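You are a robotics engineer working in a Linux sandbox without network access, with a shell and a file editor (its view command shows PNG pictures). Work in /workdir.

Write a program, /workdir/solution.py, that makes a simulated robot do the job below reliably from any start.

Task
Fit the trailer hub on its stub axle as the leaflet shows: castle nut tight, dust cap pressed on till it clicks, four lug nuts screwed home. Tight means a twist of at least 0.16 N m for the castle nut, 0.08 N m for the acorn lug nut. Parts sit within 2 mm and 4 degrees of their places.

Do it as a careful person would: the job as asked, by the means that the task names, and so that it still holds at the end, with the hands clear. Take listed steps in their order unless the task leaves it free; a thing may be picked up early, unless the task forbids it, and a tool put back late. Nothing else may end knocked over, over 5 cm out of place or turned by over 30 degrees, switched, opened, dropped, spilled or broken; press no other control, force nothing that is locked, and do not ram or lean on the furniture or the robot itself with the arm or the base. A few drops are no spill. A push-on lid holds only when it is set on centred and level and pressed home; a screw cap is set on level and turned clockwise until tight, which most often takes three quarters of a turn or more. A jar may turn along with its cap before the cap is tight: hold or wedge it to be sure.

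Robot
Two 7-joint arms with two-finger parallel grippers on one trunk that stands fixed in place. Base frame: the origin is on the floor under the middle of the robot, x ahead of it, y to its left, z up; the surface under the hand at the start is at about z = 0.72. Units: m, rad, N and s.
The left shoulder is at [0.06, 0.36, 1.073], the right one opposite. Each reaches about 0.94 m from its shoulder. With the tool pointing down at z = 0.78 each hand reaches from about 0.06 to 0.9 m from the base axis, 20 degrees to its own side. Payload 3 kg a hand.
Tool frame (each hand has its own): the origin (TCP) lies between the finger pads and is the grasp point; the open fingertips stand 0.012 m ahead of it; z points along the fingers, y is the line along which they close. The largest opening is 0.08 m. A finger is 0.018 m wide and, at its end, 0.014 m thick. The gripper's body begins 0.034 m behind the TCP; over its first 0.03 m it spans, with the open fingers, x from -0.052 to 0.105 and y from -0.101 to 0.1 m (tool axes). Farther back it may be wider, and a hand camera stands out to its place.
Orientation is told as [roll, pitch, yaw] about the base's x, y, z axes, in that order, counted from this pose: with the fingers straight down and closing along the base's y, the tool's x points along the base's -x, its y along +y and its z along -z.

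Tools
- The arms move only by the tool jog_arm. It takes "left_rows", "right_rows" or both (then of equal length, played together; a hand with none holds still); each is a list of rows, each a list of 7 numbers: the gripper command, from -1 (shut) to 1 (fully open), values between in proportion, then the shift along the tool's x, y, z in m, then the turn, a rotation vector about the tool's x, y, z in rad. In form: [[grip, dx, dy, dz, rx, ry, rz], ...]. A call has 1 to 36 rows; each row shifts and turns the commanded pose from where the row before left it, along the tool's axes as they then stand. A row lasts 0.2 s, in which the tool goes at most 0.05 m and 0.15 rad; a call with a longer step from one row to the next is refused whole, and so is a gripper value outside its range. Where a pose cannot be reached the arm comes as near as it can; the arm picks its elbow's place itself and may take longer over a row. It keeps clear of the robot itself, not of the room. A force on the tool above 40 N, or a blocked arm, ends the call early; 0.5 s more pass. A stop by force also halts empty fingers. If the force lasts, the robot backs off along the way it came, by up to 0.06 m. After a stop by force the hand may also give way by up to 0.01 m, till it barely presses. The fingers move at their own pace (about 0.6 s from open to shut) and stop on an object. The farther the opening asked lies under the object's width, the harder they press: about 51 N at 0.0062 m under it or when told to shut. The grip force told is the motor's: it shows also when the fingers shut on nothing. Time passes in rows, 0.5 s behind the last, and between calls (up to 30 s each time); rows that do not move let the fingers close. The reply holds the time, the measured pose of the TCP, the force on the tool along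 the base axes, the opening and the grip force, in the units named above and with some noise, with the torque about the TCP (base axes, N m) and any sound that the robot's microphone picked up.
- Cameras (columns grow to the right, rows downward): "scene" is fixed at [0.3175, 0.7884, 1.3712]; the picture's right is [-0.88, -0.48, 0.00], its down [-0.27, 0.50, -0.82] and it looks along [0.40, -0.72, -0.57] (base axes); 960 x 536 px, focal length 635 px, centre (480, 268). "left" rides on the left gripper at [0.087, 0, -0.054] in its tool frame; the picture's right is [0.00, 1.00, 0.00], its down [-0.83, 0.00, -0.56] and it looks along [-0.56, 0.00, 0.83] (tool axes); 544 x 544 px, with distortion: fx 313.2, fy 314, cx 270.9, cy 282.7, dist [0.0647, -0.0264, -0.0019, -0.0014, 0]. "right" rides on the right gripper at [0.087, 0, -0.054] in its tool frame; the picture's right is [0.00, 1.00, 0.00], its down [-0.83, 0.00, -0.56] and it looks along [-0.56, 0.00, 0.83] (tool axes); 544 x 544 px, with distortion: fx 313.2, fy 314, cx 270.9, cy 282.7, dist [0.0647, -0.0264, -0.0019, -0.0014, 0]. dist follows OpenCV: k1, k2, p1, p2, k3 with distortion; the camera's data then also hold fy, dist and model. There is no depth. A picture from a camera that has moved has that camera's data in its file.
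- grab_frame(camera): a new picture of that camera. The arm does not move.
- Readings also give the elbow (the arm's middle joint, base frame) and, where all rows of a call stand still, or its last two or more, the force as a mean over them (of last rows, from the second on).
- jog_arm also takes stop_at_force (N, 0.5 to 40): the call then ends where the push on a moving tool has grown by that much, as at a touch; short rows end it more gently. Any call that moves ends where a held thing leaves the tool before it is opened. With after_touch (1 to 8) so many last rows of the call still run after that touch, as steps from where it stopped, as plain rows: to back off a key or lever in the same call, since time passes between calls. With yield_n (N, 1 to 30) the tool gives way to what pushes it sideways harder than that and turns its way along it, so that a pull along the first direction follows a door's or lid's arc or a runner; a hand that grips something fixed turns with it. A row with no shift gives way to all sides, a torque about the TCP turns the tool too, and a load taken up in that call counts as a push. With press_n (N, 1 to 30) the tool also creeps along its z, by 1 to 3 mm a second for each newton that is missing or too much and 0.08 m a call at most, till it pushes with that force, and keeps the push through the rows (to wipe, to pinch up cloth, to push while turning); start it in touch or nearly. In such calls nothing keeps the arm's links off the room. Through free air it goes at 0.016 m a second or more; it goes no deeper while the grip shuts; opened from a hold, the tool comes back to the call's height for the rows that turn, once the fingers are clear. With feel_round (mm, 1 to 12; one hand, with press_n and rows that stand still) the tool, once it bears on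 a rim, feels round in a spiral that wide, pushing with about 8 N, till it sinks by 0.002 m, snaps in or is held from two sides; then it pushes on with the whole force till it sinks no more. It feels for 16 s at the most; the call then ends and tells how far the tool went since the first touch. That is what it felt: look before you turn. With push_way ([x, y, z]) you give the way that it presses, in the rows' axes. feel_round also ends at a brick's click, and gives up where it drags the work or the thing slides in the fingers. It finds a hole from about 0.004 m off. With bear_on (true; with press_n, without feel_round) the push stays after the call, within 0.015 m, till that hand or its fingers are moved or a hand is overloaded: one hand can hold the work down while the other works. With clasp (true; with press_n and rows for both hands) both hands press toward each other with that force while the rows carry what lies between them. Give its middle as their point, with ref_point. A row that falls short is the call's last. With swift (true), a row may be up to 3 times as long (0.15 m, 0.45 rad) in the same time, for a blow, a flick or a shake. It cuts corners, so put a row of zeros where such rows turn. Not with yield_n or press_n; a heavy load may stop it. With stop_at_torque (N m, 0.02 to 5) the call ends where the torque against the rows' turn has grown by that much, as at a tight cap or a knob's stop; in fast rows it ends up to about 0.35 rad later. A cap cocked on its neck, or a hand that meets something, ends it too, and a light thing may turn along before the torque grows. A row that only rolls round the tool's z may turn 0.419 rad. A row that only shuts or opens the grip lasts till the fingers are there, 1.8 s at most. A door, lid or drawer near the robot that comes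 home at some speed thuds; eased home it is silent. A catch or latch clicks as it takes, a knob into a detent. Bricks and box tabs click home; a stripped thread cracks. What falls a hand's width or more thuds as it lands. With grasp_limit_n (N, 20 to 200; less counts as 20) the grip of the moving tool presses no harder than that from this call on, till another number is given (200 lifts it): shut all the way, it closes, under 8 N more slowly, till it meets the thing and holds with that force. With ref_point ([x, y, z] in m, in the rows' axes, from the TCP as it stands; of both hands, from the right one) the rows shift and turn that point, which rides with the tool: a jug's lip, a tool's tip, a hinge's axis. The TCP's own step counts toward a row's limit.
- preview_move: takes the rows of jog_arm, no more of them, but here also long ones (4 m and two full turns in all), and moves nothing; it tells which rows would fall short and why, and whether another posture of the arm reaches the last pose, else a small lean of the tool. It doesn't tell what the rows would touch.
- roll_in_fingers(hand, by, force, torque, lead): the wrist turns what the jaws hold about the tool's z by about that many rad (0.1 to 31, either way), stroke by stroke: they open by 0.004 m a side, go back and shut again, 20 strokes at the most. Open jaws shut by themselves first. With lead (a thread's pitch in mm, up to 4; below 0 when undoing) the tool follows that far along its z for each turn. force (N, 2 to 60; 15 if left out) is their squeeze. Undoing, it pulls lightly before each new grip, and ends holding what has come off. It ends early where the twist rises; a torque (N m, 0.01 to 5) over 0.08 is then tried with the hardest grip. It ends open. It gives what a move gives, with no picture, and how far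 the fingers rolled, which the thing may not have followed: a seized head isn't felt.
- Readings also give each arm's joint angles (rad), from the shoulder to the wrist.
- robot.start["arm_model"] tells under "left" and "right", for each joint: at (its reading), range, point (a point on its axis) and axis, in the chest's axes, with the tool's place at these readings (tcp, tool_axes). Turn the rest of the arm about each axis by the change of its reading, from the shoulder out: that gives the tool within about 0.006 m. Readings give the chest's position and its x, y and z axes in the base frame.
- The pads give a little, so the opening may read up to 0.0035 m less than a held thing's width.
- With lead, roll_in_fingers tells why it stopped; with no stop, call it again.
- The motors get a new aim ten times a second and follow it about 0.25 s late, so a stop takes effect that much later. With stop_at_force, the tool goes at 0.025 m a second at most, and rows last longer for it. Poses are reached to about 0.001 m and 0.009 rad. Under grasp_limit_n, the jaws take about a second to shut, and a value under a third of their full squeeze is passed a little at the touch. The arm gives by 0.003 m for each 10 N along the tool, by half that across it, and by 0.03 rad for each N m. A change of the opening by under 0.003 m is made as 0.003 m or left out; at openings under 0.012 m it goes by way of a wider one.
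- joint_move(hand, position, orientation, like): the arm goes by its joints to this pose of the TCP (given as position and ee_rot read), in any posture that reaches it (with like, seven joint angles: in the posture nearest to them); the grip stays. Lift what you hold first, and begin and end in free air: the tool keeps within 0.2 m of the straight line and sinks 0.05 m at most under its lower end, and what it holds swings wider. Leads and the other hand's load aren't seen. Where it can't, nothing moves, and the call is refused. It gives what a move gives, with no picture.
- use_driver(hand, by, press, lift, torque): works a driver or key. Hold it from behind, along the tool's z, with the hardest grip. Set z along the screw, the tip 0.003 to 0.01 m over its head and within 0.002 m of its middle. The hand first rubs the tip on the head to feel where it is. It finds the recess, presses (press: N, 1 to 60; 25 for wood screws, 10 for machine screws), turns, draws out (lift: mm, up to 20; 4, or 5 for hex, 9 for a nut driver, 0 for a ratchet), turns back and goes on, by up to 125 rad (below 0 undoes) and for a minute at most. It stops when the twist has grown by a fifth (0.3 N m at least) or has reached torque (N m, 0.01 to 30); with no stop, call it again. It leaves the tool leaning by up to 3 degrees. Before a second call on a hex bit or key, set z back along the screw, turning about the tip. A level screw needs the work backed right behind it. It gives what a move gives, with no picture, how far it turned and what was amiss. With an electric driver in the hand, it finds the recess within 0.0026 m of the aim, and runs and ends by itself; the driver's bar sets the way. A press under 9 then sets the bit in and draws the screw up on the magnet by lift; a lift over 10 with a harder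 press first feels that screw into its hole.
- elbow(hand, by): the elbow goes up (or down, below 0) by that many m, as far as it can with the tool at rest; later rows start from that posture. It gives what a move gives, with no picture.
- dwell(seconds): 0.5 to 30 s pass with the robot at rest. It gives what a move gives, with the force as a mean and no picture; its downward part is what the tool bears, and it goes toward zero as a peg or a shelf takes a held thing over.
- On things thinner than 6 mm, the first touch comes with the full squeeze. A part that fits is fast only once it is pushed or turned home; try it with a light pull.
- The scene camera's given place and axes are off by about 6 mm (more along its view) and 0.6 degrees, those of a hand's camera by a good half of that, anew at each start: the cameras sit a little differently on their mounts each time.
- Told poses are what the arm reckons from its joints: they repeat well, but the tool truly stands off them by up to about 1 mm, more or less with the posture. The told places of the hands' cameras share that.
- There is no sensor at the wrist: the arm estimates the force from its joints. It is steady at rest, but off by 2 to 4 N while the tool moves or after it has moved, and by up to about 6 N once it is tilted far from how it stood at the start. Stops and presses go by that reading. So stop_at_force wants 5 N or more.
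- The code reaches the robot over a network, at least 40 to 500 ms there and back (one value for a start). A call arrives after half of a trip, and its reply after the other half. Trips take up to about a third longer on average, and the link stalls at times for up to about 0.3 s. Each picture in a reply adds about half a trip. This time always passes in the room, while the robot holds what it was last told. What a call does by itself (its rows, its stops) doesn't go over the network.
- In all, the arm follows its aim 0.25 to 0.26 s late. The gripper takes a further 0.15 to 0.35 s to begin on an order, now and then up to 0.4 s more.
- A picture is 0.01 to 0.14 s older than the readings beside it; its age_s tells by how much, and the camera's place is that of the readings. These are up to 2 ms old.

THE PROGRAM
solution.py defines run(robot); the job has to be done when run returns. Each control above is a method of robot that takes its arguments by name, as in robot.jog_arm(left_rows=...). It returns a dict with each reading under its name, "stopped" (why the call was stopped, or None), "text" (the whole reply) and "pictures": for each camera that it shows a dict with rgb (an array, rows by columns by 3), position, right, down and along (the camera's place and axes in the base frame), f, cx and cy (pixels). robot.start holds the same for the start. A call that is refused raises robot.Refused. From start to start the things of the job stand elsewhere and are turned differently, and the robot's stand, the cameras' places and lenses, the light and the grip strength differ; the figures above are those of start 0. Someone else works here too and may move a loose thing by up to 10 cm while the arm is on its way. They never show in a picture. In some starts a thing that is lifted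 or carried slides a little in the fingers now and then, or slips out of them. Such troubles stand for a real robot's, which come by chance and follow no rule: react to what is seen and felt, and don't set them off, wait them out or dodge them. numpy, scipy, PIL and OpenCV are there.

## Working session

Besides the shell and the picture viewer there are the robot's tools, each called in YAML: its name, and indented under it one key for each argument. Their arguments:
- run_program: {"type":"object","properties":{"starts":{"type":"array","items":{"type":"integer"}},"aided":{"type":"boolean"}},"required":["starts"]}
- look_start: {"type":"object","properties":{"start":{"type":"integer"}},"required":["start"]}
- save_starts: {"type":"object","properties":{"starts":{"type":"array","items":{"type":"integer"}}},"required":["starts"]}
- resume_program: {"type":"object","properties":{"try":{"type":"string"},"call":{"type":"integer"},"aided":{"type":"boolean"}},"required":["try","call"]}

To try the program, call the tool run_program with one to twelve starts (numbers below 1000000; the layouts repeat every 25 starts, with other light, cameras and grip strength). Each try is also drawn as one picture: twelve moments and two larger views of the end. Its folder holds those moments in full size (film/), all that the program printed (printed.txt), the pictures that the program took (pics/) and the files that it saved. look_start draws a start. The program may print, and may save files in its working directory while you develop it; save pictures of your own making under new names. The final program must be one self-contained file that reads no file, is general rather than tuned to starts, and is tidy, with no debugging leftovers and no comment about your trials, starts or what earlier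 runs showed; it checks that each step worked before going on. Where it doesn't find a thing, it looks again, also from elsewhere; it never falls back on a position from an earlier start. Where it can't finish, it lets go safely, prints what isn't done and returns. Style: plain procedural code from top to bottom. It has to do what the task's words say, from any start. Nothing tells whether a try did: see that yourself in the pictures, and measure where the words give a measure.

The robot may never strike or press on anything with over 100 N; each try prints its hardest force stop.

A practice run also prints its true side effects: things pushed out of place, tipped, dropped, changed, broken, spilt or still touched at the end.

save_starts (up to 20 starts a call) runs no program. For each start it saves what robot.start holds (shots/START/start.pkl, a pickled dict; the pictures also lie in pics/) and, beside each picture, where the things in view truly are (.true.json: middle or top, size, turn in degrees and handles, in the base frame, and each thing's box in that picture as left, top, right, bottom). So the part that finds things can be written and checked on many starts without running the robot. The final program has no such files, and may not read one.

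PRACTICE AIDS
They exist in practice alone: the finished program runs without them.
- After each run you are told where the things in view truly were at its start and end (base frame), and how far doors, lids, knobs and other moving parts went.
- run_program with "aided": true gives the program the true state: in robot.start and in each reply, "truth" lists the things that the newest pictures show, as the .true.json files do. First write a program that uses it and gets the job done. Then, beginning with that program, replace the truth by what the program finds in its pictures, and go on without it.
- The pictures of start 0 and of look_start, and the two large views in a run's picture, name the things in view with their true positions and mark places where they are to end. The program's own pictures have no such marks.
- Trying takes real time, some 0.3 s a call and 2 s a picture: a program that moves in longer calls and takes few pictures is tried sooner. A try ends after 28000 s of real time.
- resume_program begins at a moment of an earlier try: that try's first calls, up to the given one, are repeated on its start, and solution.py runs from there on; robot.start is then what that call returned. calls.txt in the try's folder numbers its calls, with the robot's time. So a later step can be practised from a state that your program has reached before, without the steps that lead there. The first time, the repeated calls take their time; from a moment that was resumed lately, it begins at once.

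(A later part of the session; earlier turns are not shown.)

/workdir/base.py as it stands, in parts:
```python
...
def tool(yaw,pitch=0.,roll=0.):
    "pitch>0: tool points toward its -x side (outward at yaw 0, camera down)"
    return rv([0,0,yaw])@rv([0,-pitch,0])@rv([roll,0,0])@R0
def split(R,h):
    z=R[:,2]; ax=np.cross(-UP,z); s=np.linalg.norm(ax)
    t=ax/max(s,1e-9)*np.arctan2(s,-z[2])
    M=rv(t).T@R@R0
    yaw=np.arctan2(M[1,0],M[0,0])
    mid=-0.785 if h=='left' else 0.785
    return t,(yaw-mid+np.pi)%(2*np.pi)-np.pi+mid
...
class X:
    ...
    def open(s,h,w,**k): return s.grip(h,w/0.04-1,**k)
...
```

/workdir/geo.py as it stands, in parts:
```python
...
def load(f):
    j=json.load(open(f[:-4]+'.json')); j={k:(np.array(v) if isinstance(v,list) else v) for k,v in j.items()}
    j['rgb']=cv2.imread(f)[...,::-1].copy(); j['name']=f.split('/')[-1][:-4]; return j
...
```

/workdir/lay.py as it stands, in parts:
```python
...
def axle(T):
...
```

View /workdir/v/a.png

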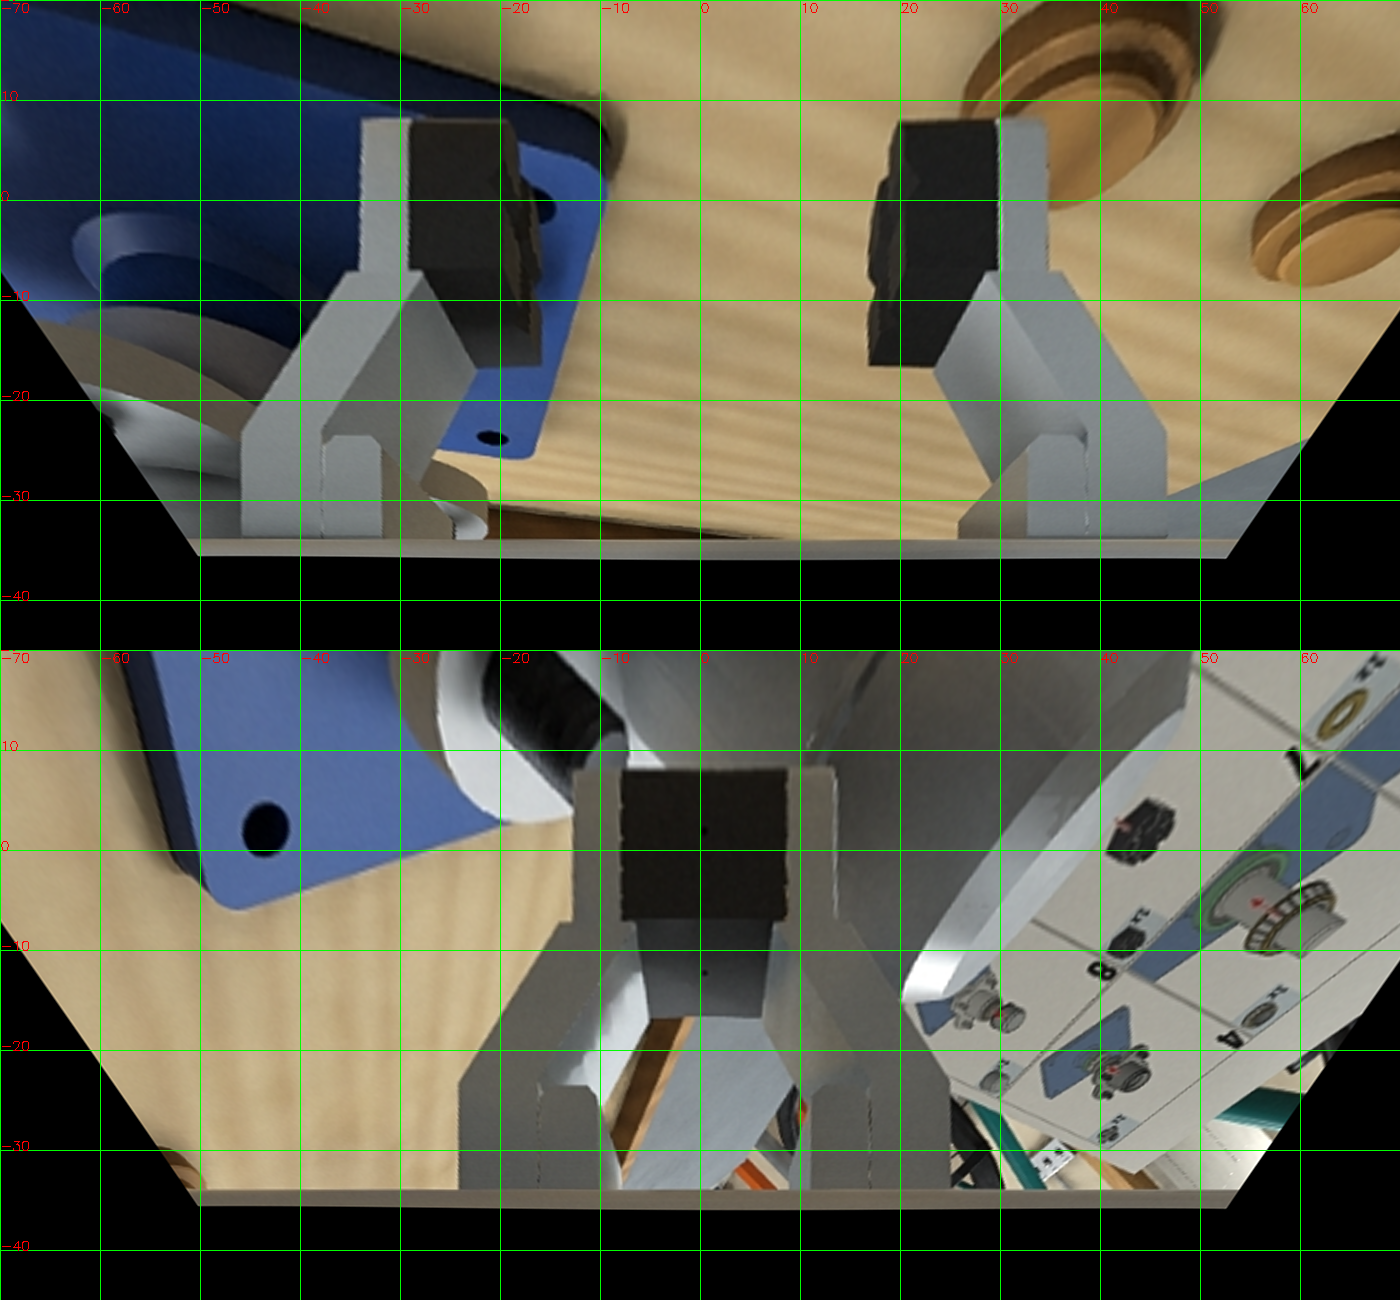

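View /workdir/v/b.png

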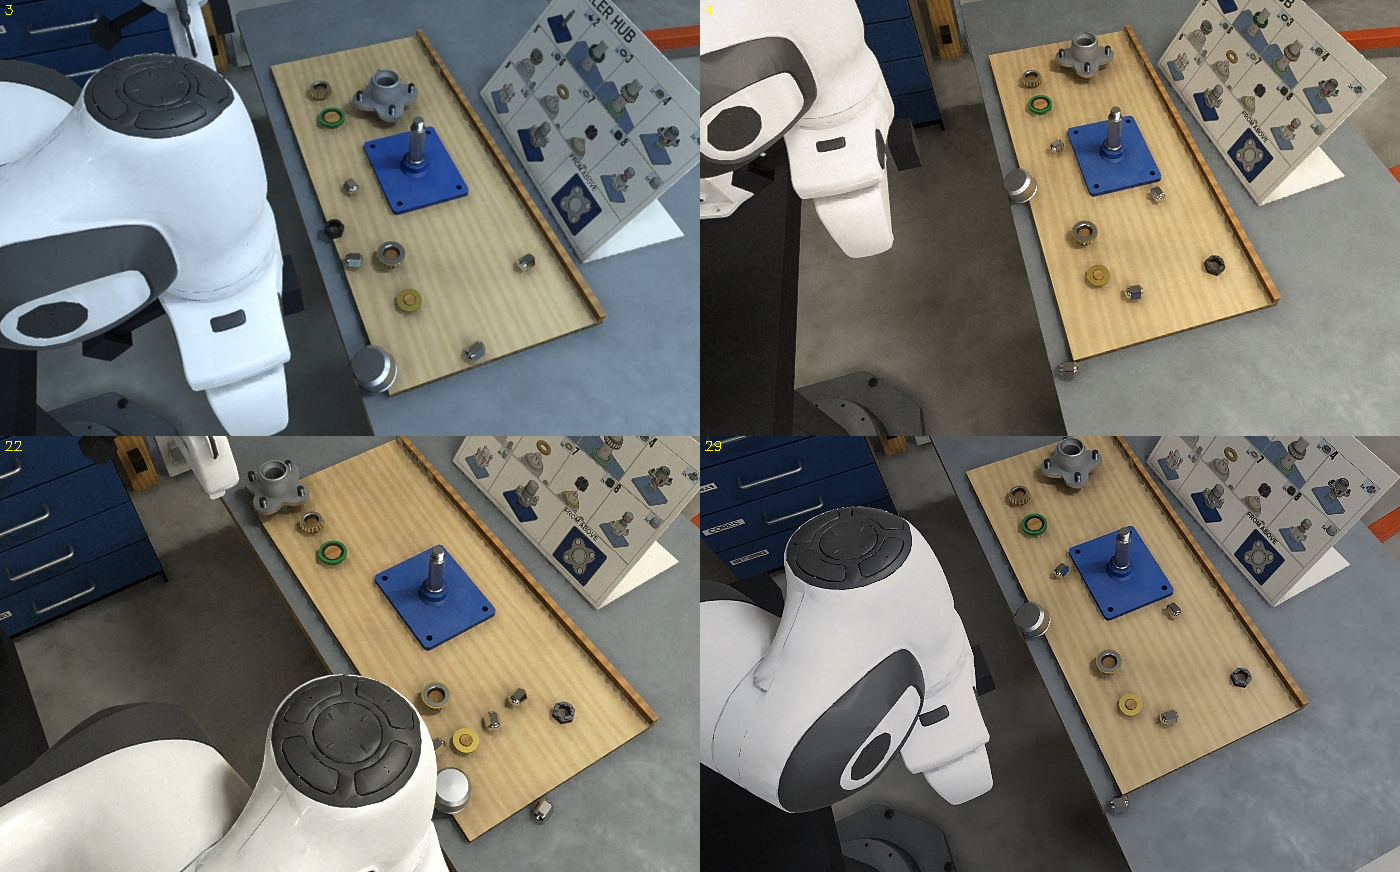

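```bash
mkdir -p /workdir/src && cd /workdir && cat > src/a_head.py <<'E'
"""Fit the trailer hub on its stub axle, in the order of the leaflet."""
from types import SimpleNamespace

import cv2
import numpy as np
from scipy.optimize import least_squares
from scipy.spatial.transform import Rotation

MM = 0.001
DEG = np.pi / 180
UP = np.array([0.0, 0.0, 1.0])

# The robot.
TOOL_DOWN = np.diag([-1.0, 1.0, -1.0])
SHOULDER = {"left": np.array([0.06, 0.36, 1.073]), "right": np.array([0.06, -0.36, 1.073])}
YAW_MIDDLE = {"left": -45 * DEG, "right": 45 * DEG}
CAMERA_PLACE = np.array([87, 0, -54]) * MM
CAMERA_AXIS = np.array([-0.5631, 0.0, 0.8264])
FINGERTIP = 12.5 * MM
FULL_OPENING = 80 * MM

# The fixture. Places are counted from the point of the board's top that lies under the axle.
BOARD_HEIGHT = 0.732
PLATE_HOLES = np.array([[x, y, 12] for x in (-55, 55) for y in (-70, 70)]) * MM
E
cat > src/b_motion.py <<'E'


# ---------------------------------------------------------------- poses and motion

def turn(vector):
    return Rotation.from_rotvec(vector).as_matrix()


def unit(vector):
    return vector / np.maximum(np.linalg.norm(vector, axis=-1, keepdims=True), 1e-12)


def heading(angle):
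    return np.array([np.cos(angle), np.sin(angle), 0.0])


def wrapped(angle, period=2 * np.pi):
    return (angle + period / 2) % period - period / 2


def attitude(yaw, pitch=0.0, roll=0.0):
    """Axes of the tool. A positive pitch lowers the camera and points the fingers along the yaw."""
    return turn([0, 0, yaw]) @ turn([0, -pitch, 0]) @ turn([roll, 0, 0]) @ TOOL_DOWN


def lean_and_yaw(arm, place, axes):
    """Split tool axes into a lean from the vertical and a yaw that lies in the wrist's range."""
    hinge = np.cross(-UP, axes[:, 2])
    lean = unit(hinge) * np.arctan2(np.linalg.norm(hinge), -axes[2, 2])
    level = turn(lean).T @ axes @ TOOL_DOWN
    out = place - SHOULDER[arm.name]
    middle = YAW_MIDDLE[arm.name] + np.arctan2(out[1], out[0])
    return lean, middle + wrapped(np.arctan2(level[1, 0], level[0, 0]) - middle)


def route(arm, start, goal, step=40 * MM, angle=0.14):
    """Poses on the straight way from one pose to another, one for each row."""
    lean0, yaw0 = lean_and_yaw(arm, *start)
    lean1, yaw1 = lean_and_yaw(arm, *goal)
    swing = np.hypot(np.linalg.norm(lean1 - lean0), yaw1 - yaw0)
    count = max(1, int(np.ceil(max(np.linalg.norm(goal[0] - start[0]) / step, 1.03 * swing / angle))))
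    return [(start[0] + (goal[0] - start[0]) * share,
             turn(lean0 + (lean1 - lean0) * share) @ attitude(yaw0 + (yaw1 - yaw0) * share))
            for share in np.arange(1, count + 1) / count]


def take_reading(arm, reply):
    arm.place = np.array(reply[arm.name + "_position"])
    arm.axes = Rotation.from_euler("xyz", reply[arm.name + "_ee_rot"]).as_matrix() @ TOOL_DOWN
    arm.force = np.array(reply[arm.name + "_force"])
    arm.torque = np.array(reply[arm.name + "_ft_torque"])
    arm.width = reply[arm.name + "_width"]
    arm.text = reply["text"]
    arm.stopped = reply["stopped"]


def make_arm(robot, name):
    arm = SimpleNamespace(robot=robot, name=name, opening=FULL_OPENING, mount=np.zeros(6), origin=None)
    take_reading(arm, robot.start)
    arm.aim = (arm.place, arm.axes)
    return arm


def rows_along(start, poses, openings):
    rows = []
    for (place, axes), opening in zip(poses, openings):
        shift = start[1].T @ (place - start[0])
        swing = Rotation.from_matrix(start[1].T @ axes).as_rotvec()
        rows.append([float(np.clip(2 * opening / FULL_OPENING - 1, -1, 1)), *shift.tolist(), *swing.tolist()])
        start = (place, axes)
    return rows


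def follow(arm, poses, openings=None, **options):
    """Run the tool through the poses. True when it got to the last one."""
    openings = openings or [arm.opening] * len(poses)
    for first in range(0, len(poses), 36):
        batch = poses[first:first + 36]
        rows = rows_along(arm.aim, batch, openings[first:first + 36])
        take_reading(arm, arm.robot.jog_arm(**{arm.name + "_rows": rows}, **options))
        arm.opening = openings[first + len(batch) - 1]
        if arm.stopped or "out of reach" in arm.text:
            arm.aim = (arm.place, arm.axes)
            return False
        arm.aim = batch[-1]
    return True


def move(arm, place, axes=None, step=40 * MM, angle=0.14, **options):
    goal = (np.array(place, float), arm.aim[1] if axes is None else axes)
    return follow(arm, route(arm, arm.aim, goal, step, angle), **options)


def shift(arm, offset, **options):
    return move(arm, arm.aim[0] + offset, **options)


def settle(arm, place, tolerance=0.25 * MM):
    """In free air, work off what the tool stands short of a place."""
    for _ in range(4):
        error = place - arm.place
        if np.linalg.norm(error) < tolerance or np.linalg.norm(error) > 4 * MM:
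            return
        shift(arm, 0.8 * error)


def set_fingers(arm, opening, **options):
    return follow(arm, [arm.aim], [opening], **options)
E
cat > src/c_camera.py <<'E'


# ---------------------------------------------------------------- cameras

def camera_pose(picture, mount):
    """Place and axes of a camera, corrected by the error of its mount (a shift and a turn)."""
    told = Rotation.from_matrix(np.array([picture["right"], picture["down"], picture["along"]]).T).as_matrix()
    return np.array(picture["position"]) + told @ mount[:3], told @ turn(mount[3:])


def make_view(picture, mount):
    place, axes = camera_pose(picture, mount)
    return SimpleNamespace(picture=picture, rgb=np.asarray(picture["rgb"]), place=place, axes=axes)


def project(view, points):
    """Pixel columns and rows of points; those behind the camera land outside the picture."""
    lens = view.picture
    local = (points - view.place) @ view.axes
    depth = np.maximum(local[..., 2], 1e-6)
    x, y = np.clip(local[..., 0] / depth, -1.4, 1.4), np.clip(local[..., 1] / depth, -1.4, 1.4)
    k1, k2, p1, p2 = lens["dist"][:4]
    square = x * x + y * y
    scale = 1 + k1 * square + k2 * square * square
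    return np.stack([lens["cx"] + lens["f"] * (x * scale + 2 * p1 * x * y + p2 * (square + 2 * x * x)),
                     lens["cy"] + lens["fy"] * (y * scale + p1 * (square + 2 * y * y) + 2 * p2 * x * y)], -1)


def flat_map(view, image, corner, size, cell):
    """An image of the view laid onto a level plane: rows run along x, columns along y."""
    steps = np.stack(np.meshgrid(np.arange(size[0]), np.arange(size[1]), [0], indexing="ij"), -1)[:, :, 0]
    pixels = project(view, corner + steps * cell).astype(np.float32)
    return cv2.remap(image, pixels[..., 0], pixels[..., 1], cv2.INTER_LINEAR)


def snap(arm):
    return make_view(arm.robot.grab_frame(camera=arm.name)["pictures"][arm.name], arm.mount)


def viewpoint(target, distance, yaw, pitch):
    """The tool's pose that puts a target in the middle of the hand camera's picture."""
    axes = attitude(yaw, pitch)
    return target - axes @ (CAMERA_PLACE + distance * CAMERA_AXIS), axes


def find_holes(view, origin, search):
    """Pixel places of those holes of the axle plate that show clearly, by their numbers."""
    cell, half = 0.25 * MM, int((search + 8 * MM) / (0.25 * MM))
    radius = np.hypot(*np.mgrid[-32:33, -32:33]) * cell
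    inner, outer = radius < 4 * MM, (radius > 6 * MM) & (radius < 8 * MM)
    found = {}
    for number, hole in enumerate(PLATE_HOLES):
        corner = origin + hole - [half * cell, half * cell, 0]
        patch = flat_map(view, view.rgb, corner, (2 * half + 1,) * 2, cell).astype(np.float32)
        blue = cv2.GaussianBlur(np.maximum(patch[..., 2] - 0.5 * patch[..., 0], 0), (0, 0), 1.5)
        ring = cv2.erode(blue, outer.astype(np.uint8)) - cv2.filter2D(blue, -1, inner / inner.sum())
        row, column = np.unravel_index(ring[32:-32, 32:-32].argmax(), (2 * half - 63,) * 2)
        near = blue[row:row + 65, column:column + 65]
        plate, dark = np.median(near[outer]), np.median(near[inner])
        weight = np.clip((plate - near) / max(plate - dark, 1) * 3 - 1, 0, 1) * (radius < 6.5 * MM)
        size = np.sqrt(weight.sum() / np.pi) * cell
        if ring[row + 32, column + 32] > 8 and dark < 0.5 * plate and 4.2 * MM < size < 5.8 * MM:
            middle = (np.mgrid[:65, :65] * weight).sum((1, 2)) / weight.sum() + [row, column]
            found[number] = project(view, corner + np.append(middle * cell, 0))
    return found


def solve_mount(sightings, origin):
    """The camera's mount error and the axle's place that explain the sightings of the holes best."""
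    def misfit(values):
        mount, place = values[:6], values[6:]
        errors = [project(make_view(picture, mount), place + PLATE_HOLES[list(holes)]) - list(holes.values())
                  for picture, holes in sightings if holes]
        doubts = [mount[:3] / (4 * MM), mount[3:] / (0.4 * DEG), [(place[2] - BOARD_HEIGHT) / (1.5 * MM)]]
        return np.concatenate([np.concatenate(errors).ravel() / 0.3, *doubts])

    fit = least_squares(misfit, np.r_[np.zeros(6), origin], loss="soft_l1", f_scale=2, x_scale=MM)
    return fit.x[:6], fit.x[6:], 0.3 * np.median(np.abs(fit.fun[:-7]))
E
cat > dev.py <<'E'
# appended to experiments only
import time as _time, pickle as _pickle, os as _os
np.set_printoptions(precision=4,suppress=True,linewidth=220)
DEV=SimpleNamespace(calls=0,truth=[],clock=0,t0=_time.time(),log=None,pics=0)
class Spy:
    def __init__(s,robot):
        s.r=robot; s.start=robot.start; s.Refused=robot.Refused; DEV.log=open('log.txt','w',buffering=1); s.note(robot.start)
    def note(s,q):
        t=q.get('truth')
        if t: DEV.truth=t['things'] if isinstance(t,dict) else t
    def __getattr__(s,n):
        def f(**k):
            q=getattr(s.r,n)(**k); DEV.calls+=1; s.note(q)
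            h='right' if 'right_rows' in k or k.get('hand')=='right' else 'left'
            if 'clock' in q and h+'_position' in q:
                DEV.clock=q['clock']; DEV.last=q
                ex=[l for l in q['text'].split('\n') if not l.startswith(('stops so far','left_','right_','clock','chest','left joints allow','right joints allow','stopped'))]
                DEV.log.write(f"{DEV.calls} {q['clock']} {n} {h[0]} n={len(k.get(h+'_rows',[]))} { {a:b for a,b in k.items() if 'rows' not in a and a!='hand'} or ''} p{q[h+'_position']} r{q[h+'_ee_rot']} F{q[h+'_force']} T{q[h+'_ft_torque']} w{q[h+'_width']} g{q[h+'_grip_force']} q{q[h+'_joint angles']} {q['stopped'] or ''} {ex or ''}\n")
            else: DEV.log.write(f"{DEV.calls} {n} {k.get('camera','')} {q['text'][:300] if n=='preview_move' else ''}\n")
            return q
        return f
def dlog(*a): DEV.log.write('# '+' '.join(str(x) for x in a)+'\n')
def dprint(*a): print(DEV.calls,int(DEV.clock),*a); dlog(*a)
def true(name,near):
    L=[t for t in DEV.truth if name in t['name']]
    return min(L,key=lambda t:np.linalg.norm(np.array(t['centre'])-near)) if L else None
def tstr(name,near):
    t=true(name,near); return f"{name} {t['centre']} y{t['yaw']} t{t['tilt']}" if t else name+' -'
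E
cat > mk.sh <<'E'
#!/bin/bash
# mk.sh EXPERIMENT : solution.py = src + dev + experiment
cd /workdir; cat src/*.py > full.py; cat full.py dev.py $1 > solution.py; python -c "import ast;ast.parse(open('solution.py').read())"; wc -l full.py
E
chmod +x mk.sh; cat src/*.py > full.py; cat > t4.py <<'E'
from full import *
from geo import load
import glob
np.set_printoptions(precision=4,suppress=True,linewidth=200)
fs=sorted(glob.glob('runs/005_start30/pics/*.png'))
for hand,n in (('left',11),('right',5)):
    pics=[load(f) for f in fs if hand in f][:n]
    o=np.array([0.768,0.166,0.732]); m=np.zeros(6)
    for search in (14*MM,2*MM):
        S=[(p,find_holes(make_view(p,m),o,search)) for p in pics]
        m,o,e=solve_mount(S,o); print(hand,[len(h) for _,h in S],m,o,e)
E
time python t4.py
```

```text
left [4, 4, 3, 4, 4, 3, 4, 4, 4, 4, 2] [ 0.0009  0.0046 -0.0023 -0.0002  0.0006  0.001 ] [0.7658 0.1707 0.7325] 0.09904429853699527
left [4, 4, 3, 4, 4, 3, 4, 4, 4, 4, 2] [ 0.0009  0.0046 -0.0023 -0.0002  0.0006  0.001 ] [0.7658 0.1707 0.7325] 0.09950929091584727
right [2, 4, 3, 3, 4] [ 0.0006 -0.0007  0.0012  0.0015 -0.0019  0.0022] [0.7661 0.1709 0.7306] 0.06641779261002512
right [2, 4, 3, 3, 4] [ 0.0006 -0.0007  0.0012  0.0015 -0.0019  0.0022] [0.7661 0.1709 0.7306] 0.06657054708028909
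real	0m2.116s
user	0m1.804s
sys	0m0.133s
```

```bash
mkdir -p /workdir/exp && cd /workdir && cat > exp/e1.py <<'E'

def run(robot):
    robot=Spy(robot); L=make_arm(robot,'left'); Rr=make_arm(robot,'right'); a=L
    robot.grab_frame(camera='scene'); robot.grab_frame(camera='left')
    At=np.array([0.765,0.17,0.732]); o=At.copy()
    move(Rr,[0.45,-0.45,1.05],attitude(0))
    pics=[]
    for yaw,pitch in [(0.9,0.0),(0,0.5),(0,-0.3),(-0.8,0.1),(-1.6,0),(-2.6,-0.3)]:
        move(a,*viewpoint(o+[0,0,0.03],0.27,yaw,pitch)); pics.append(snap(a).picture)
    for search in (14*MM,2*MM):
        a.mount,o,e=solve_mount([(p,find_holes(make_view(p,a.mount),o,search)) for p in pics],o)
    off=o-At; dprint('cal',a.mount,off,e)
    def P(x,y,z): return o+np.array([x,y,z])*MM
    def pick(p,w,yaw=0,f=20,to=0):
        move(a,[p[0],p[1],0.92],attitude(yaw)); set_fingers(a,w); move(a,p+[0,0,0.02]); move(a,p,step=0.01); settle(a,p)
        set_fingers(a,to,grasp_limit_n=f); dprint('grip',a.width,a.place-p); shift(a,[0,0,0.02],step=0.005); snap(a); move(a,[p[0],p[1],0.94])
    def put(z0,z1,w,name,yaw=0):
        move(a,P(0,0,208),attitude(yaw)); move(a,P(0,0,z0)); settle(a,P(0,0,z0)); snap(a); dprint('above',tstr(name,a.place),a.place-o,a.width)
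        move(a,P(0,0,z1),step=0.005,stop_at_force=7); snap(a); dprint('down',tstr(name,a.place),a.place-o,a.stopped,a.force)
        set_fingers(a,w); move(a,P(0,0,188)); move(a,P(-70,0,168),attitude(0,0.5)); snap(a); dprint('left',tstr(name,P(0,0,z1-30))); move(a,P(-70,0,198),attitude(0))
    pick(P(-105,165,14),0.065,to=0.046); put(143,95,0.06,'seal')
    pick(P(-105,245,15),0.06,f=45); put(143,95,0.055,'bearing')
    move(a,*viewpoint(P(0,260,30),0.25,0,0)); snap(a); t=true('alloy',o); H=np.array(t['centre'])+off; H[2]=o[2]+0.065
    pick(H,0.08,yaw=wrapped(t['yaw']*DEG,90*DEG),f=50); put(198,95,0.08,'alloy')
    pick(P(-105,-165,25),0.06,f=30); put(153,98,0.055,'bearing')
    pick(P(-105,-245,17.5),0.055); put(153,98,0.05,'washer')
    _pickle.dump(dict(o=o,mount=a.mount),open('state.pkl','wb')); dprint('STACKED')
    S=o+0.0508*heading(135*DEG)
    for tries in range(3):
        move(a,*viewpoint(P(-110,0,10),0.28,0,0)); snap(a); t=true('lug',P(-104,11,10)); dprint(t)
        u=(t['yaw']+90)*DEG; c=np.array([*t['centre'][:2],0.7425])+off; p=c-0.002*heading(u)+[0,0,0.0055]; R=attitude(u+np.pi,-45*DEG)
        move(a,p+[-0.03,0,0.16],R); set_fingers(a,0.038); move(a,p+[-0.015,0,0.03]); move(a,p+[0,0,0.005],step=0.01); move(a,p,step=0.005,stop_at_force=8)
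        set_fingers(a,0,grasp_limit_n=40); held=a.axes.T@(c-a.place); held[1]=0; dprint('nut',a.width,held)
        shift(a,[-0.02,0,0.04],step=0.02); shift(a,[-0.02,0,0.08]); 
        def at(z,phi,beta=45,h=held):
            R=attitude((phi-45)*DEG,beta*DEG); return S+[0,0,z*MM]-R@h,R
        move(a,at(125,30)[0]+0.03*heading(135*DEG),at(125,30)[1]); move(a,*at(104,30)); settle(a,at(104,30)[0]); snap(a); dprint('over',tstr('lug',a.place),S-off,a.width)
        if a.width>0.015: break
    dprint('OVER')
    move(a,at(80,30)[0],step=0.002,stop_at_force=6); snap(a); z=(a.place+a.axes@held-o)[2]/MM; dprint('touch',z,tstr('lug',a.place),a.force,a.stopped)
    follow(a,[at(z-1,phi) for phi in np.linspace(30,-30,9)[1:]]); snap(a); dprint('turned',tstr('lug',a.place),a.force,tstr('alloy',o),a.stopped)
    set_fingers(a,0.03); snap(a); dprint('free',tstr('lug',a.place))
    h2=np.array([0,0,0.005])
    for k in range(14):
        z=(true('lug',a.place)['centre'][2]-0.732)/MM+1.5
        follow(a,route(a,a.aim,at(z,-30,30,h2))+[at(z,phi,30,h2) for phi in np.linspace(-30,30,9)[1:]])
        set_fingers(a,0,grasp_limit_n=25); w=a.width
        follow(a,[at(z,phi,30,h2) for phi in np.linspace(30,-30,9)[1:]],stop_at_torque=0.3); st=a.stopped; f=a.force
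        set_fingers(a,0.028); snap(a); dprint('stroke',k,w,tstr('lug',a.place),f,true('alloy',o)['yaw'],st)
        if st: break
    dprint('real',_time.time()-DEV.t0)
E
./mk.sh exp/e1.py
```

```text
210 full.py
```

run_program:
  starts: [0,25,50]
  aided: true

```text
start 0: the program ran to its end; ended at 398 s after 237 calls; force stops 0; side effects: none; picture: runs/012_start0/film.png
truly, at the start (base frame, m): grease seal middle [0.66, 0.335, 0.743], turned -90.0 degrees; taper bearing middle [0.66, 0.415, 0.747], turned -90.0 degrees; taper bearing middle [0.66, 0.005, 0.747], turned -90.0 degrees; alloy trailer hub middle [0.767, 0.431, 0.77], turned 88.0 degrees; spindle washer middle [0.66, -0.075, 0.741], turned -90.0 degrees; castle nut middle [0.754, -0.161, 0.739], turned -112.0 degrees; dust cap middle [0.833, -0.142, 0.75], turned 135.0 degrees; acorn lug nut middle [0.874, 0.171, 0.742], turned 5.0 degrees; acorn lug nut middle [0.746, -0.083, 0.742], turned -153.0 degrees; acorn lug nut middle [0.661, 0.181, 0.742], turned -85.0 degrees; acorn lug nut middle [0.643, 0.076, 0.742], turned 53.0 degrees; stub axle middle [0.765, 0.17, 0.795], turned -90.0 degrees; trailer hub board middle [0.755, 0.17, 0.734], turned -90.0 degrees
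truly, at the end (base frame, m): taper bearing middle [0.661, 0.415, 0.747], turned -90.0 degrees; taper bearing middle [0.764, 0.171, 0.831], turned -90.0 degrees; alloy trailer hub middle [0.764, 0.171, 0.797], turned 91.0 degrees; spindle washer middle [0.765, 0.17, 0.843], turned -90.0 degrees; castle nut middle [0.754, -0.161, 0.739], turned -112.0 degrees; dust cap middle [0.833, -0.142, 0.75], turned 135.0 degrees; acorn lug nut middle [0.874, 0.171, 0.742], turned 5.0 degrees; acorn lug nut middle [0.746, -0.083, 0.742], turned -153.0 degrees; acorn lug nut middle [0.727, 0.207, 0.81], turned -135.0 degrees; acorn lug nut middle [0.643, 0.077, 0.742], turned 53.0 degrees; stub axle middle [0.765, 0.171, 0.795], turned -90.0 degrees; trailer hub board middle [0.755, 0.17, 0.734], turned -90.0 degrees; trailer hub leaflet middle [1.079, 0.149, 0.853], turned -81.0 degrees
0 [-0.0002 -0.0008  0.1235] stopped in row 8 (left hand): the force on the tool changed by as much as was asked; the commanded pose now lies on the row's line, as far along as the tool got [-1.1 -1.4 -1.8]
120 181 left bearing [0.765, 0.17, 0.831] y-89.0 t180
130 199 grip 0.0373 [-0.0001 -0.0001 -0.0006]
140 212 above washer [0.765, 0.17, 0.877] y-90.0 t0 [-0.     -0.0002  0.1525] 0.0373
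142 216 down washer [0.765, 0.17, 0.844] y-90.0 t0 [ 0.0004 -0.0005  0.1187] stopped in row 9 (left hand): the force on the tool changed by as much as was asked; the commanded pose now lies on the row's line, as far along as the tool got [-0.3 -0.9  0.7]
146 221 left washer [0.765, 0.17, 0.843] y-90.0 t2
147 224 STACKED
149 225 {'name': 'acorn lug nut', 'centre': [0.661, 0.181, 0.742], 'size': [0.024, 0.021, 0.028], 'yaw': -85.0, 'tilt': 90, 'foot_top_z': [0.732, 0.753]}
155 240 nut 0.0234 [-0.0021  0.      0.0061]
161 251 over lug [0.729, 0.205, 0.836] y75.0 t0 [0.7291 0.2059 0.732 ] 0.0234
161 251 OVER
163 255 touch 81.04055499658658 lug [0.729, 0.207, 0.813] y73.0 t0 [-3.2 -1.6  2.2] None
165 259 turned lug [0.729, 0.207, 0.813] y13.0 t1 [-2.7 -0.1  1.2] alloy [0.765, 0.171, 0.797] y89.0 t1 None
167 261 free lug [0.729, 0.207, 0.813] y14.0 t1
172 271 stroke 0 0.0238 lug [0.729, 0.208, 0.813] y-47.0 t1 [-1.4  0.  -1.3] 89.0 None
177 280 stroke 1 0.0238 lug [0.729, 0.208, 0.813] y-107.0 t0 [-0.6  0.8 -2. ] 89.0 None
182 290 stroke 2 0.0238 lug [0.729, 0.208, 0.813] y-169.0 t0 [-1.   0.4 -1.4] 89.0 None
187 300 stroke 3 0.0234 lug [0.729, 0.207, 0.813] y129.0 t0 [-0.3 -0.9 -2.2] 89.0 None
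192 309 stroke 4 0.0234 lug [0.728, 0.207, 0.812] y67.0 t0 [-1.3  0.  -0.2] 90.0 None
197 318 stroke 5 0.0231 lug [0.729, 0.207, 0.812] y5.0 t0 [-2.  -0.5 -1.2] 90.0 None
202 328 stroke 6 0.0231 lug [0.728, 0.207, 0.812] y-58.0 t0 [-1.3 -0.6 -0.3] 90.0 None
207 338 stroke 7 0.0228 lug [0.728, 0.207, 0.812] y-135.0 t0 [-1.5  0.  -1.4] 90.0 None
212 348 stroke 8 0.0205 lug [0.728, 0.207, 0.811] y165.0 t0 [ 2.3 -2.2 -1.3] 90.0 None
217 358 stroke 9 0.0208 lug [0.728, 0.207, 0.811] y105.0 t0 [ 0.9 -3.2 -1.3] 90.0 None
222 368 stroke 10 0.0205 lug [0.728, 0.207, 0.811] y45.0 t0 [ 4.  -2.9 -1.9] 90.0 None
227 378 stroke 11 0.0205 lug [0.728, 0.207, 0.811] y-15.0 t0 [ 0.8 -0.5 -1.1] 90.0 None
232 387 stroke 12 0.0205 lug [0.728, 0.207, 0.81] y-75.0 t0 [ 1.3  1.1 -2.1] 90.0 None
237 396 stroke 13 0.0205 lug [0.727, 0.207, 0.81] y-135.0 t0 [ 1.6 -0.1 -1.4] 91.0 None
237 396 real 653.4438750743866

start 25: the program ran to its end; ended at 351 s after 232 calls; force stops 0; side effects: none; picture: runs/012_start25/film.png
truly, at the start (base frame, m): grease seal middle [0.66, 0.335, 0.743], turned -90.0 degrees; taper bearing middle [0.66, 0.415, 0.747], turned -90.0 degrees; taper bearing middle [0.66, 0.005, 0.747], turned -90.0 degrees; alloy trailer hub middle [0.767, 0.431, 0.77], turned 88.0 degrees; spindle washer middle [0.66, -0.075, 0.741], turned -90.0 degrees; castle nut middle [0.754, -0.161, 0.739], turned -112.0 degrees; dust cap middle [0.833, -0.142, 0.75], turned 135.0 degrees; acorn lug nut middle [0.874, 0.171, 0.742], turned 5.0 degrees; acorn lug nut middle [0.746, -0.084, 0.742], turned -153.0 degrees; acorn lug nut middle [0.661, 0.181, 0.742], turned -85.0 degrees; acorn lug nut middle [0.643, 0.076, 0.742], turned 53.0 degrees; stub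 axle middle [0.765, 0.17, 0.795], turned -90.0 degrees; trailer hub board middle [0.755, 0.17, 0.734], turned -90.0 degrees
truly, at the end (base frame, m): taper bearing middle [0.764, 0.17, 0.835], turned -89.0 degrees; alloy trailer hub middle [0.764, 0.17, 0.801], turned 91.0 degrees; spindle washer middle [0.765, 0.17, 0.843], turned -89.0 degrees; castle nut middle [0.754, -0.161, 0.739], turned -112.0 degrees; dust cap middle [0.833, -0.142, 0.75], turned 135.0 degrees; acorn lug nut middle [0.874, 0.171, 0.742], turned 5.0 degrees; acorn lug nut middle [0.746, -0.084, 0.742], turned -153.0 degrees; acorn lug nut middle [0.727, 0.206, 0.814], turned -135.0 degrees; acorn lug nut middle [0.643, 0.076, 0.742], turned 53.0 degrees; stub axle middle [0.765, 0.17, 0.795], turned -90.0 degrees; trailer hub board middle [0.755, 0.17, 0.734], turned -90.0 degrees; trailer hub leaflet middle [1.079, 0.149, 0.853], turned -81.0 degrees
, as far along as the tool got [-0.8 -2.  -0.2]
112 154 left bearing [0.764, 0.17, 0.776] y-90.0 t0
122 169 grip 0.0372 [-0.     -0.0004 -0.0002]
132 180 above washer [0.765, 0.169, 0.877] y-90.0 t0 [ 0.0002 -0.0008  0.1527] 0.0372
134 184 down washer [0.765, 0.169, 0.846] y-90.0 t0 [ 0.0001 -0.0008  0.122 ] stopped in row 9 (left hand): the force on the tool changed by as much as was asked; the commanded pose now lies on the row's line, as far along as the tool got [ 0.7 -1.9 -1.8]
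138 188 left washer [0.765, 0.169, 0.843] y-90.0 t0
139 190 STACKED
141 192 {'name': 'acorn lug nut', 'centre': [0.661, 0.181, 0.742], 'size': [0.024, 0.021, 0.028], 'yaw': -85.0, 'tilt': 90, 'foot_top_z': [0.732, 0.753]}
147 206 nut 0.0236 [-0.0018  0.      0.005 ]
156 219 over lug [0.73, 0.206, 0.837] y75.0 t0 [0.7291 0.2059 0.732 ] 0.0236
156 219 OVER
158 222 touch 92.43287185954252 lug [0.73, 0.206, 0.826] y75.0 t0 [-1.8  0.2 -3.5] stopped in row 8 (left hand): the force on the tool changed by as much as was asked; the commanded pose now lies on the row's line, as far along as the tool got
160 225 turned lug [0.729, 0.205, 0.824] y15.0 t0 [-3.   1.3 -4.6] alloy [0.765, 0.17, 0.801] y90.0 t0 None
162 227 free lug [0.729, 0.206, 0.817] y15.0 t0
167 236 stroke 0 0.0236 lug [0.729, 0.206, 0.817] y-45.0 t0 [-3.5 -1.1 -3.2] 90.0 None
172 245 stroke 1 0.0236 lug [0.729, 0.206, 0.817] y-105.0 t0 [-2.   0.8 -3.5] 89.0 None
177 255 stroke 2 0.0236 lug [0.729, 0.206, 0.817] y-165.0 t0 [-3.8  1.1 -3.7] 89.0 None
182 264 stroke 3 0.0236 lug [0.728, 0.206, 0.816] y134.0 t0 [-2.6  1.4 -2.1] 89.0 None
187 272 stroke 4 0.0236 lug [0.728, 0.207, 0.816] y74.0 t0 [-1.3 -0.1 -1.7] 89.0 None
192 280 stroke 5 0.0236 lug [0.728, 0.207, 0.816] y13.0 t0 [-1.4 -2.6 -3.8] 90.0 None
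197 289 stroke 6 0.0236 lug [0.728, 0.206, 0.816] y-47.0 t0 [-1.9 -0.9 -2.5] 90.0 None
202 297 stroke 7 0.0236 lug [0.728, 0.207, 0.816] y-108.0 t0 [-1.1 -2.  -2.3] 90.0 None
207 306 stroke 8 0.0236 lug [0.728, 0.206, 0.815] y-170.0 t0 [-2.5 -0.1 -1.7] 90.0 None
212 315 stroke 9 0.0236 lug [0.728, 0.206, 0.815] y128.0 t0 [-1.7 -0.1 -2.9] 90.0 None
217 323 stroke 10 0.0232 lug [0.728, 0.206, 0.815] y65.0 t0 [-1.8 -0.3 -1.4] 90.0 None
222 332 stroke 11 0.0228 lug [0.727, 0.204, 0.815] y-15.0 t0 [-5.   2.6 -3.2] 92.0 None
227 341 stroke 12 0.0205 lug [0.727, 0.206, 0.814] y-76.0 t0 [-2.6 -1.2 -3.3] 91.0 None
232 350 stroke 13 0.0205 lug [0.727, 0.206, 0.814] y-135.0 t0 [ 1.  -2.  -3.9] 91.0 None
232 350 real 558.8123867511749

start 50: the program ran to its end; ended at 288 s after 236 calls; force stops 0; side effects: none; picture: runs/012_start50/film.png
truly, at the start (base frame, m): grease seal middle [0.66, 0.335, 0.743], turned -90.0 degrees; taper bearing middle [0.66, 0.415, 0.747], turned -90.0 degrees; taper bearing middle [0.66, 0.005, 0.747], turned -90.0 degrees; alloy trailer hub middle [0.767, 0.431, 0.77], turned 88.0 degrees; spindle washer middle [0.66, -0.075, 0.741], turned -90.0 degrees; castle nut middle [0.754, -0.161, 0.739], turned -112.0 degrees; dust cap middle [0.833, -0.142, 0.75], turned 135.0 degrees; acorn lug nut middle [0.874, 0.171, 0.742], turned 5.0 degrees; acorn lug nut middle [0.746, -0.083, 0.742], turned -153.0 degrees; acorn lug nut middle [0.661, 0.181, 0.742], turned -85.0 degrees; acorn lug nut middle [0.643, 0.076, 0.742], turned 53.0 degrees; stub axle middle [0.765, 0.17, 0.795], turned -90.0 degrees; trailer hub board middle [0.755, 0.17, 0.734], turned -90.0 degrees
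truly, at the end (base frame, m): taper bearing middle [0.764, 0.17, 0.835], turned -88.0 degrees; alloy trailer hub middle [0.764, 0.171, 0.801], turned 92.0 degrees; spindle washer middle [0.765, 0.17, 0.843], turned -88.0 degrees; castle nut middle [0.754, -0.161, 0.739], turned -112.0 degrees; dust cap middle [0.833, -0.142, 0.75], turned 135.0 degrees; acorn lug nut middle [0.874, 0.171, 0.742], turned 5.0 degrees; acorn lug nut middle [0.746, -0.083, 0.742], turned -153.0 degrees; acorn lug nut middle [0.727, 0.205, 0.814], turned -136.0 degrees; acorn lug nut middle [0.643, 0.076, 0.742], turned 53.0 degrees; stub axle middle [0.765, 0.17, 0.795], turned -90.0 degrees; trailer hub board middle [0.755, 0.17, 0.734], turned -90.0 degrees; trailer hub leaflet middle [1.079, 0.149, 0.853], turned -81.0 degrees
ow lies on the row's line, as far along as the tool got [ 1.4 -0.4 -0.1]
116 126 left bearing [0.764, 0.171, 0.776] y-90.0 t0
126 138 grip 0.0372 [0.0001 0.     0.0009]
136 147 above washer [0.765, 0.17, 0.873] y-90.0 t2 [-0.001   0.0003  0.1535] 0.0371
138 149 down washer [0.765, 0.17, 0.844] y-90.0 t1 [0.0009 0.0004 0.1236] stopped in row 9 (left hand): the force on the tool changed by as much as was asked; the commanded pose now lies on the row's line, as far along as the tool got [ 1.  -0.2 -1.1]
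142 153 left washer [0.765, 0.17, 0.843] y-90.0 t0
143 155 STACKED
145 156 {'name': 'acorn lug nut', 'centre': [0.661, 0.181, 0.742], 'size': [0.024, 0.021, 0.028], 'yaw': -85.0, 'tilt': 90, 'foot_top_z': [0.732, 0.753]}
151 168 nut 0.0235 [-0.002  0.     0.006]
160 179 over lug [0.728, 0.207, 0.835] y75.0 t1 [0.7291 0.2059 0.732 ] 0.0235
160 179 OVER
162 182 touch 85.99221177361615 lug [0.728, 0.207, 0.817] y75.0 t0 [0.7 1.3 2.8] stopped in row 12 (left hand): the force on the tool changed by as much as was asked; the commanded pose now lies on the row's line, as far along as the tool got
164 185 turned lug [0.728, 0.207, 0.817] y14.0 t0 [-1.4  0.   2.6] alloy [0.764, 0.17, 0.801] y89.0 t0 None
166 186 free lug [0.728, 0.206, 0.817] y14.0 t0
171 193 stroke 0 0.0236 lug [0.728, 0.207, 0.817] y-46.0 t0 [ 2.3 -0.9 -1.2] 90.0 None
176 200 stroke 1 0.0236 lug [0.728, 0.206, 0.817] y-107.0 t0 [ 0.4 -0.1  0.2] 90.0 None
181 207 stroke 2 0.0236 lug [0.728, 0.207, 0.816] y-168.0 t0 [1.4 1.2 0.1] 90.0 None
186 214 stroke 3 0.0236 lug [0.728, 0.206, 0.816] y131.0 t0 [ 0.8  0.2 -1. ] 90.0 None
191 223 stroke 4 0.0235 lug [0.727, 0.206, 0.816] y68.0 t0 [2.4 0.1 0.1] 91.0 None
196 230 stroke 5 0.0235 lug [0.727, 0.206, 0.816] y6.0 t0 [0.8 0.3 1.1] 91.0 None
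201 237 stroke 6 0.0233 lug [0.727, 0.206, 0.816] y-56.0 t0 [0.2 1.4 0.6] 91.0 None
206 244 stroke 7 0.023 lug [0.727, 0.206, 0.815] y-118.0 t0 [ 1.5  0.9 -1. ] 91.0 None
211 251 stroke 8 0.0224 lug [0.727, 0.206, 0.815] y175.0 t0 [ 0.9  1.1 -0.5] 91.0 None
216 258 stroke 9 0.0207 lug [0.727, 0.205, 0.815] y104.0 t0 [ 1.5  1.4 -1.9] 92.0 None
221 265 stroke 10 0.0207 lug [0.726, 0.205, 0.815] y45.0 t0 [ 1.2  1.4 -0.6] 92.0 None
226 273 stroke 11 0.0207 lug [0.727, 0.205, 0.814] y-16.0 t0 [ 1.5 -1.7  1.1] 92.0 None
231 281 stroke 12 0.0207 lug [0.727, 0.205, 0.814] y-76.0 t0 [ 3.5  0.8 -1.1] 92.0 None
236 288 stroke 13 0.0207 lug [0.727, 0.205, 0.814] y-136.0 t0 [ 0.3  0.4 -0.2] 92.0 None
236 288 real 503.88601088523865
```

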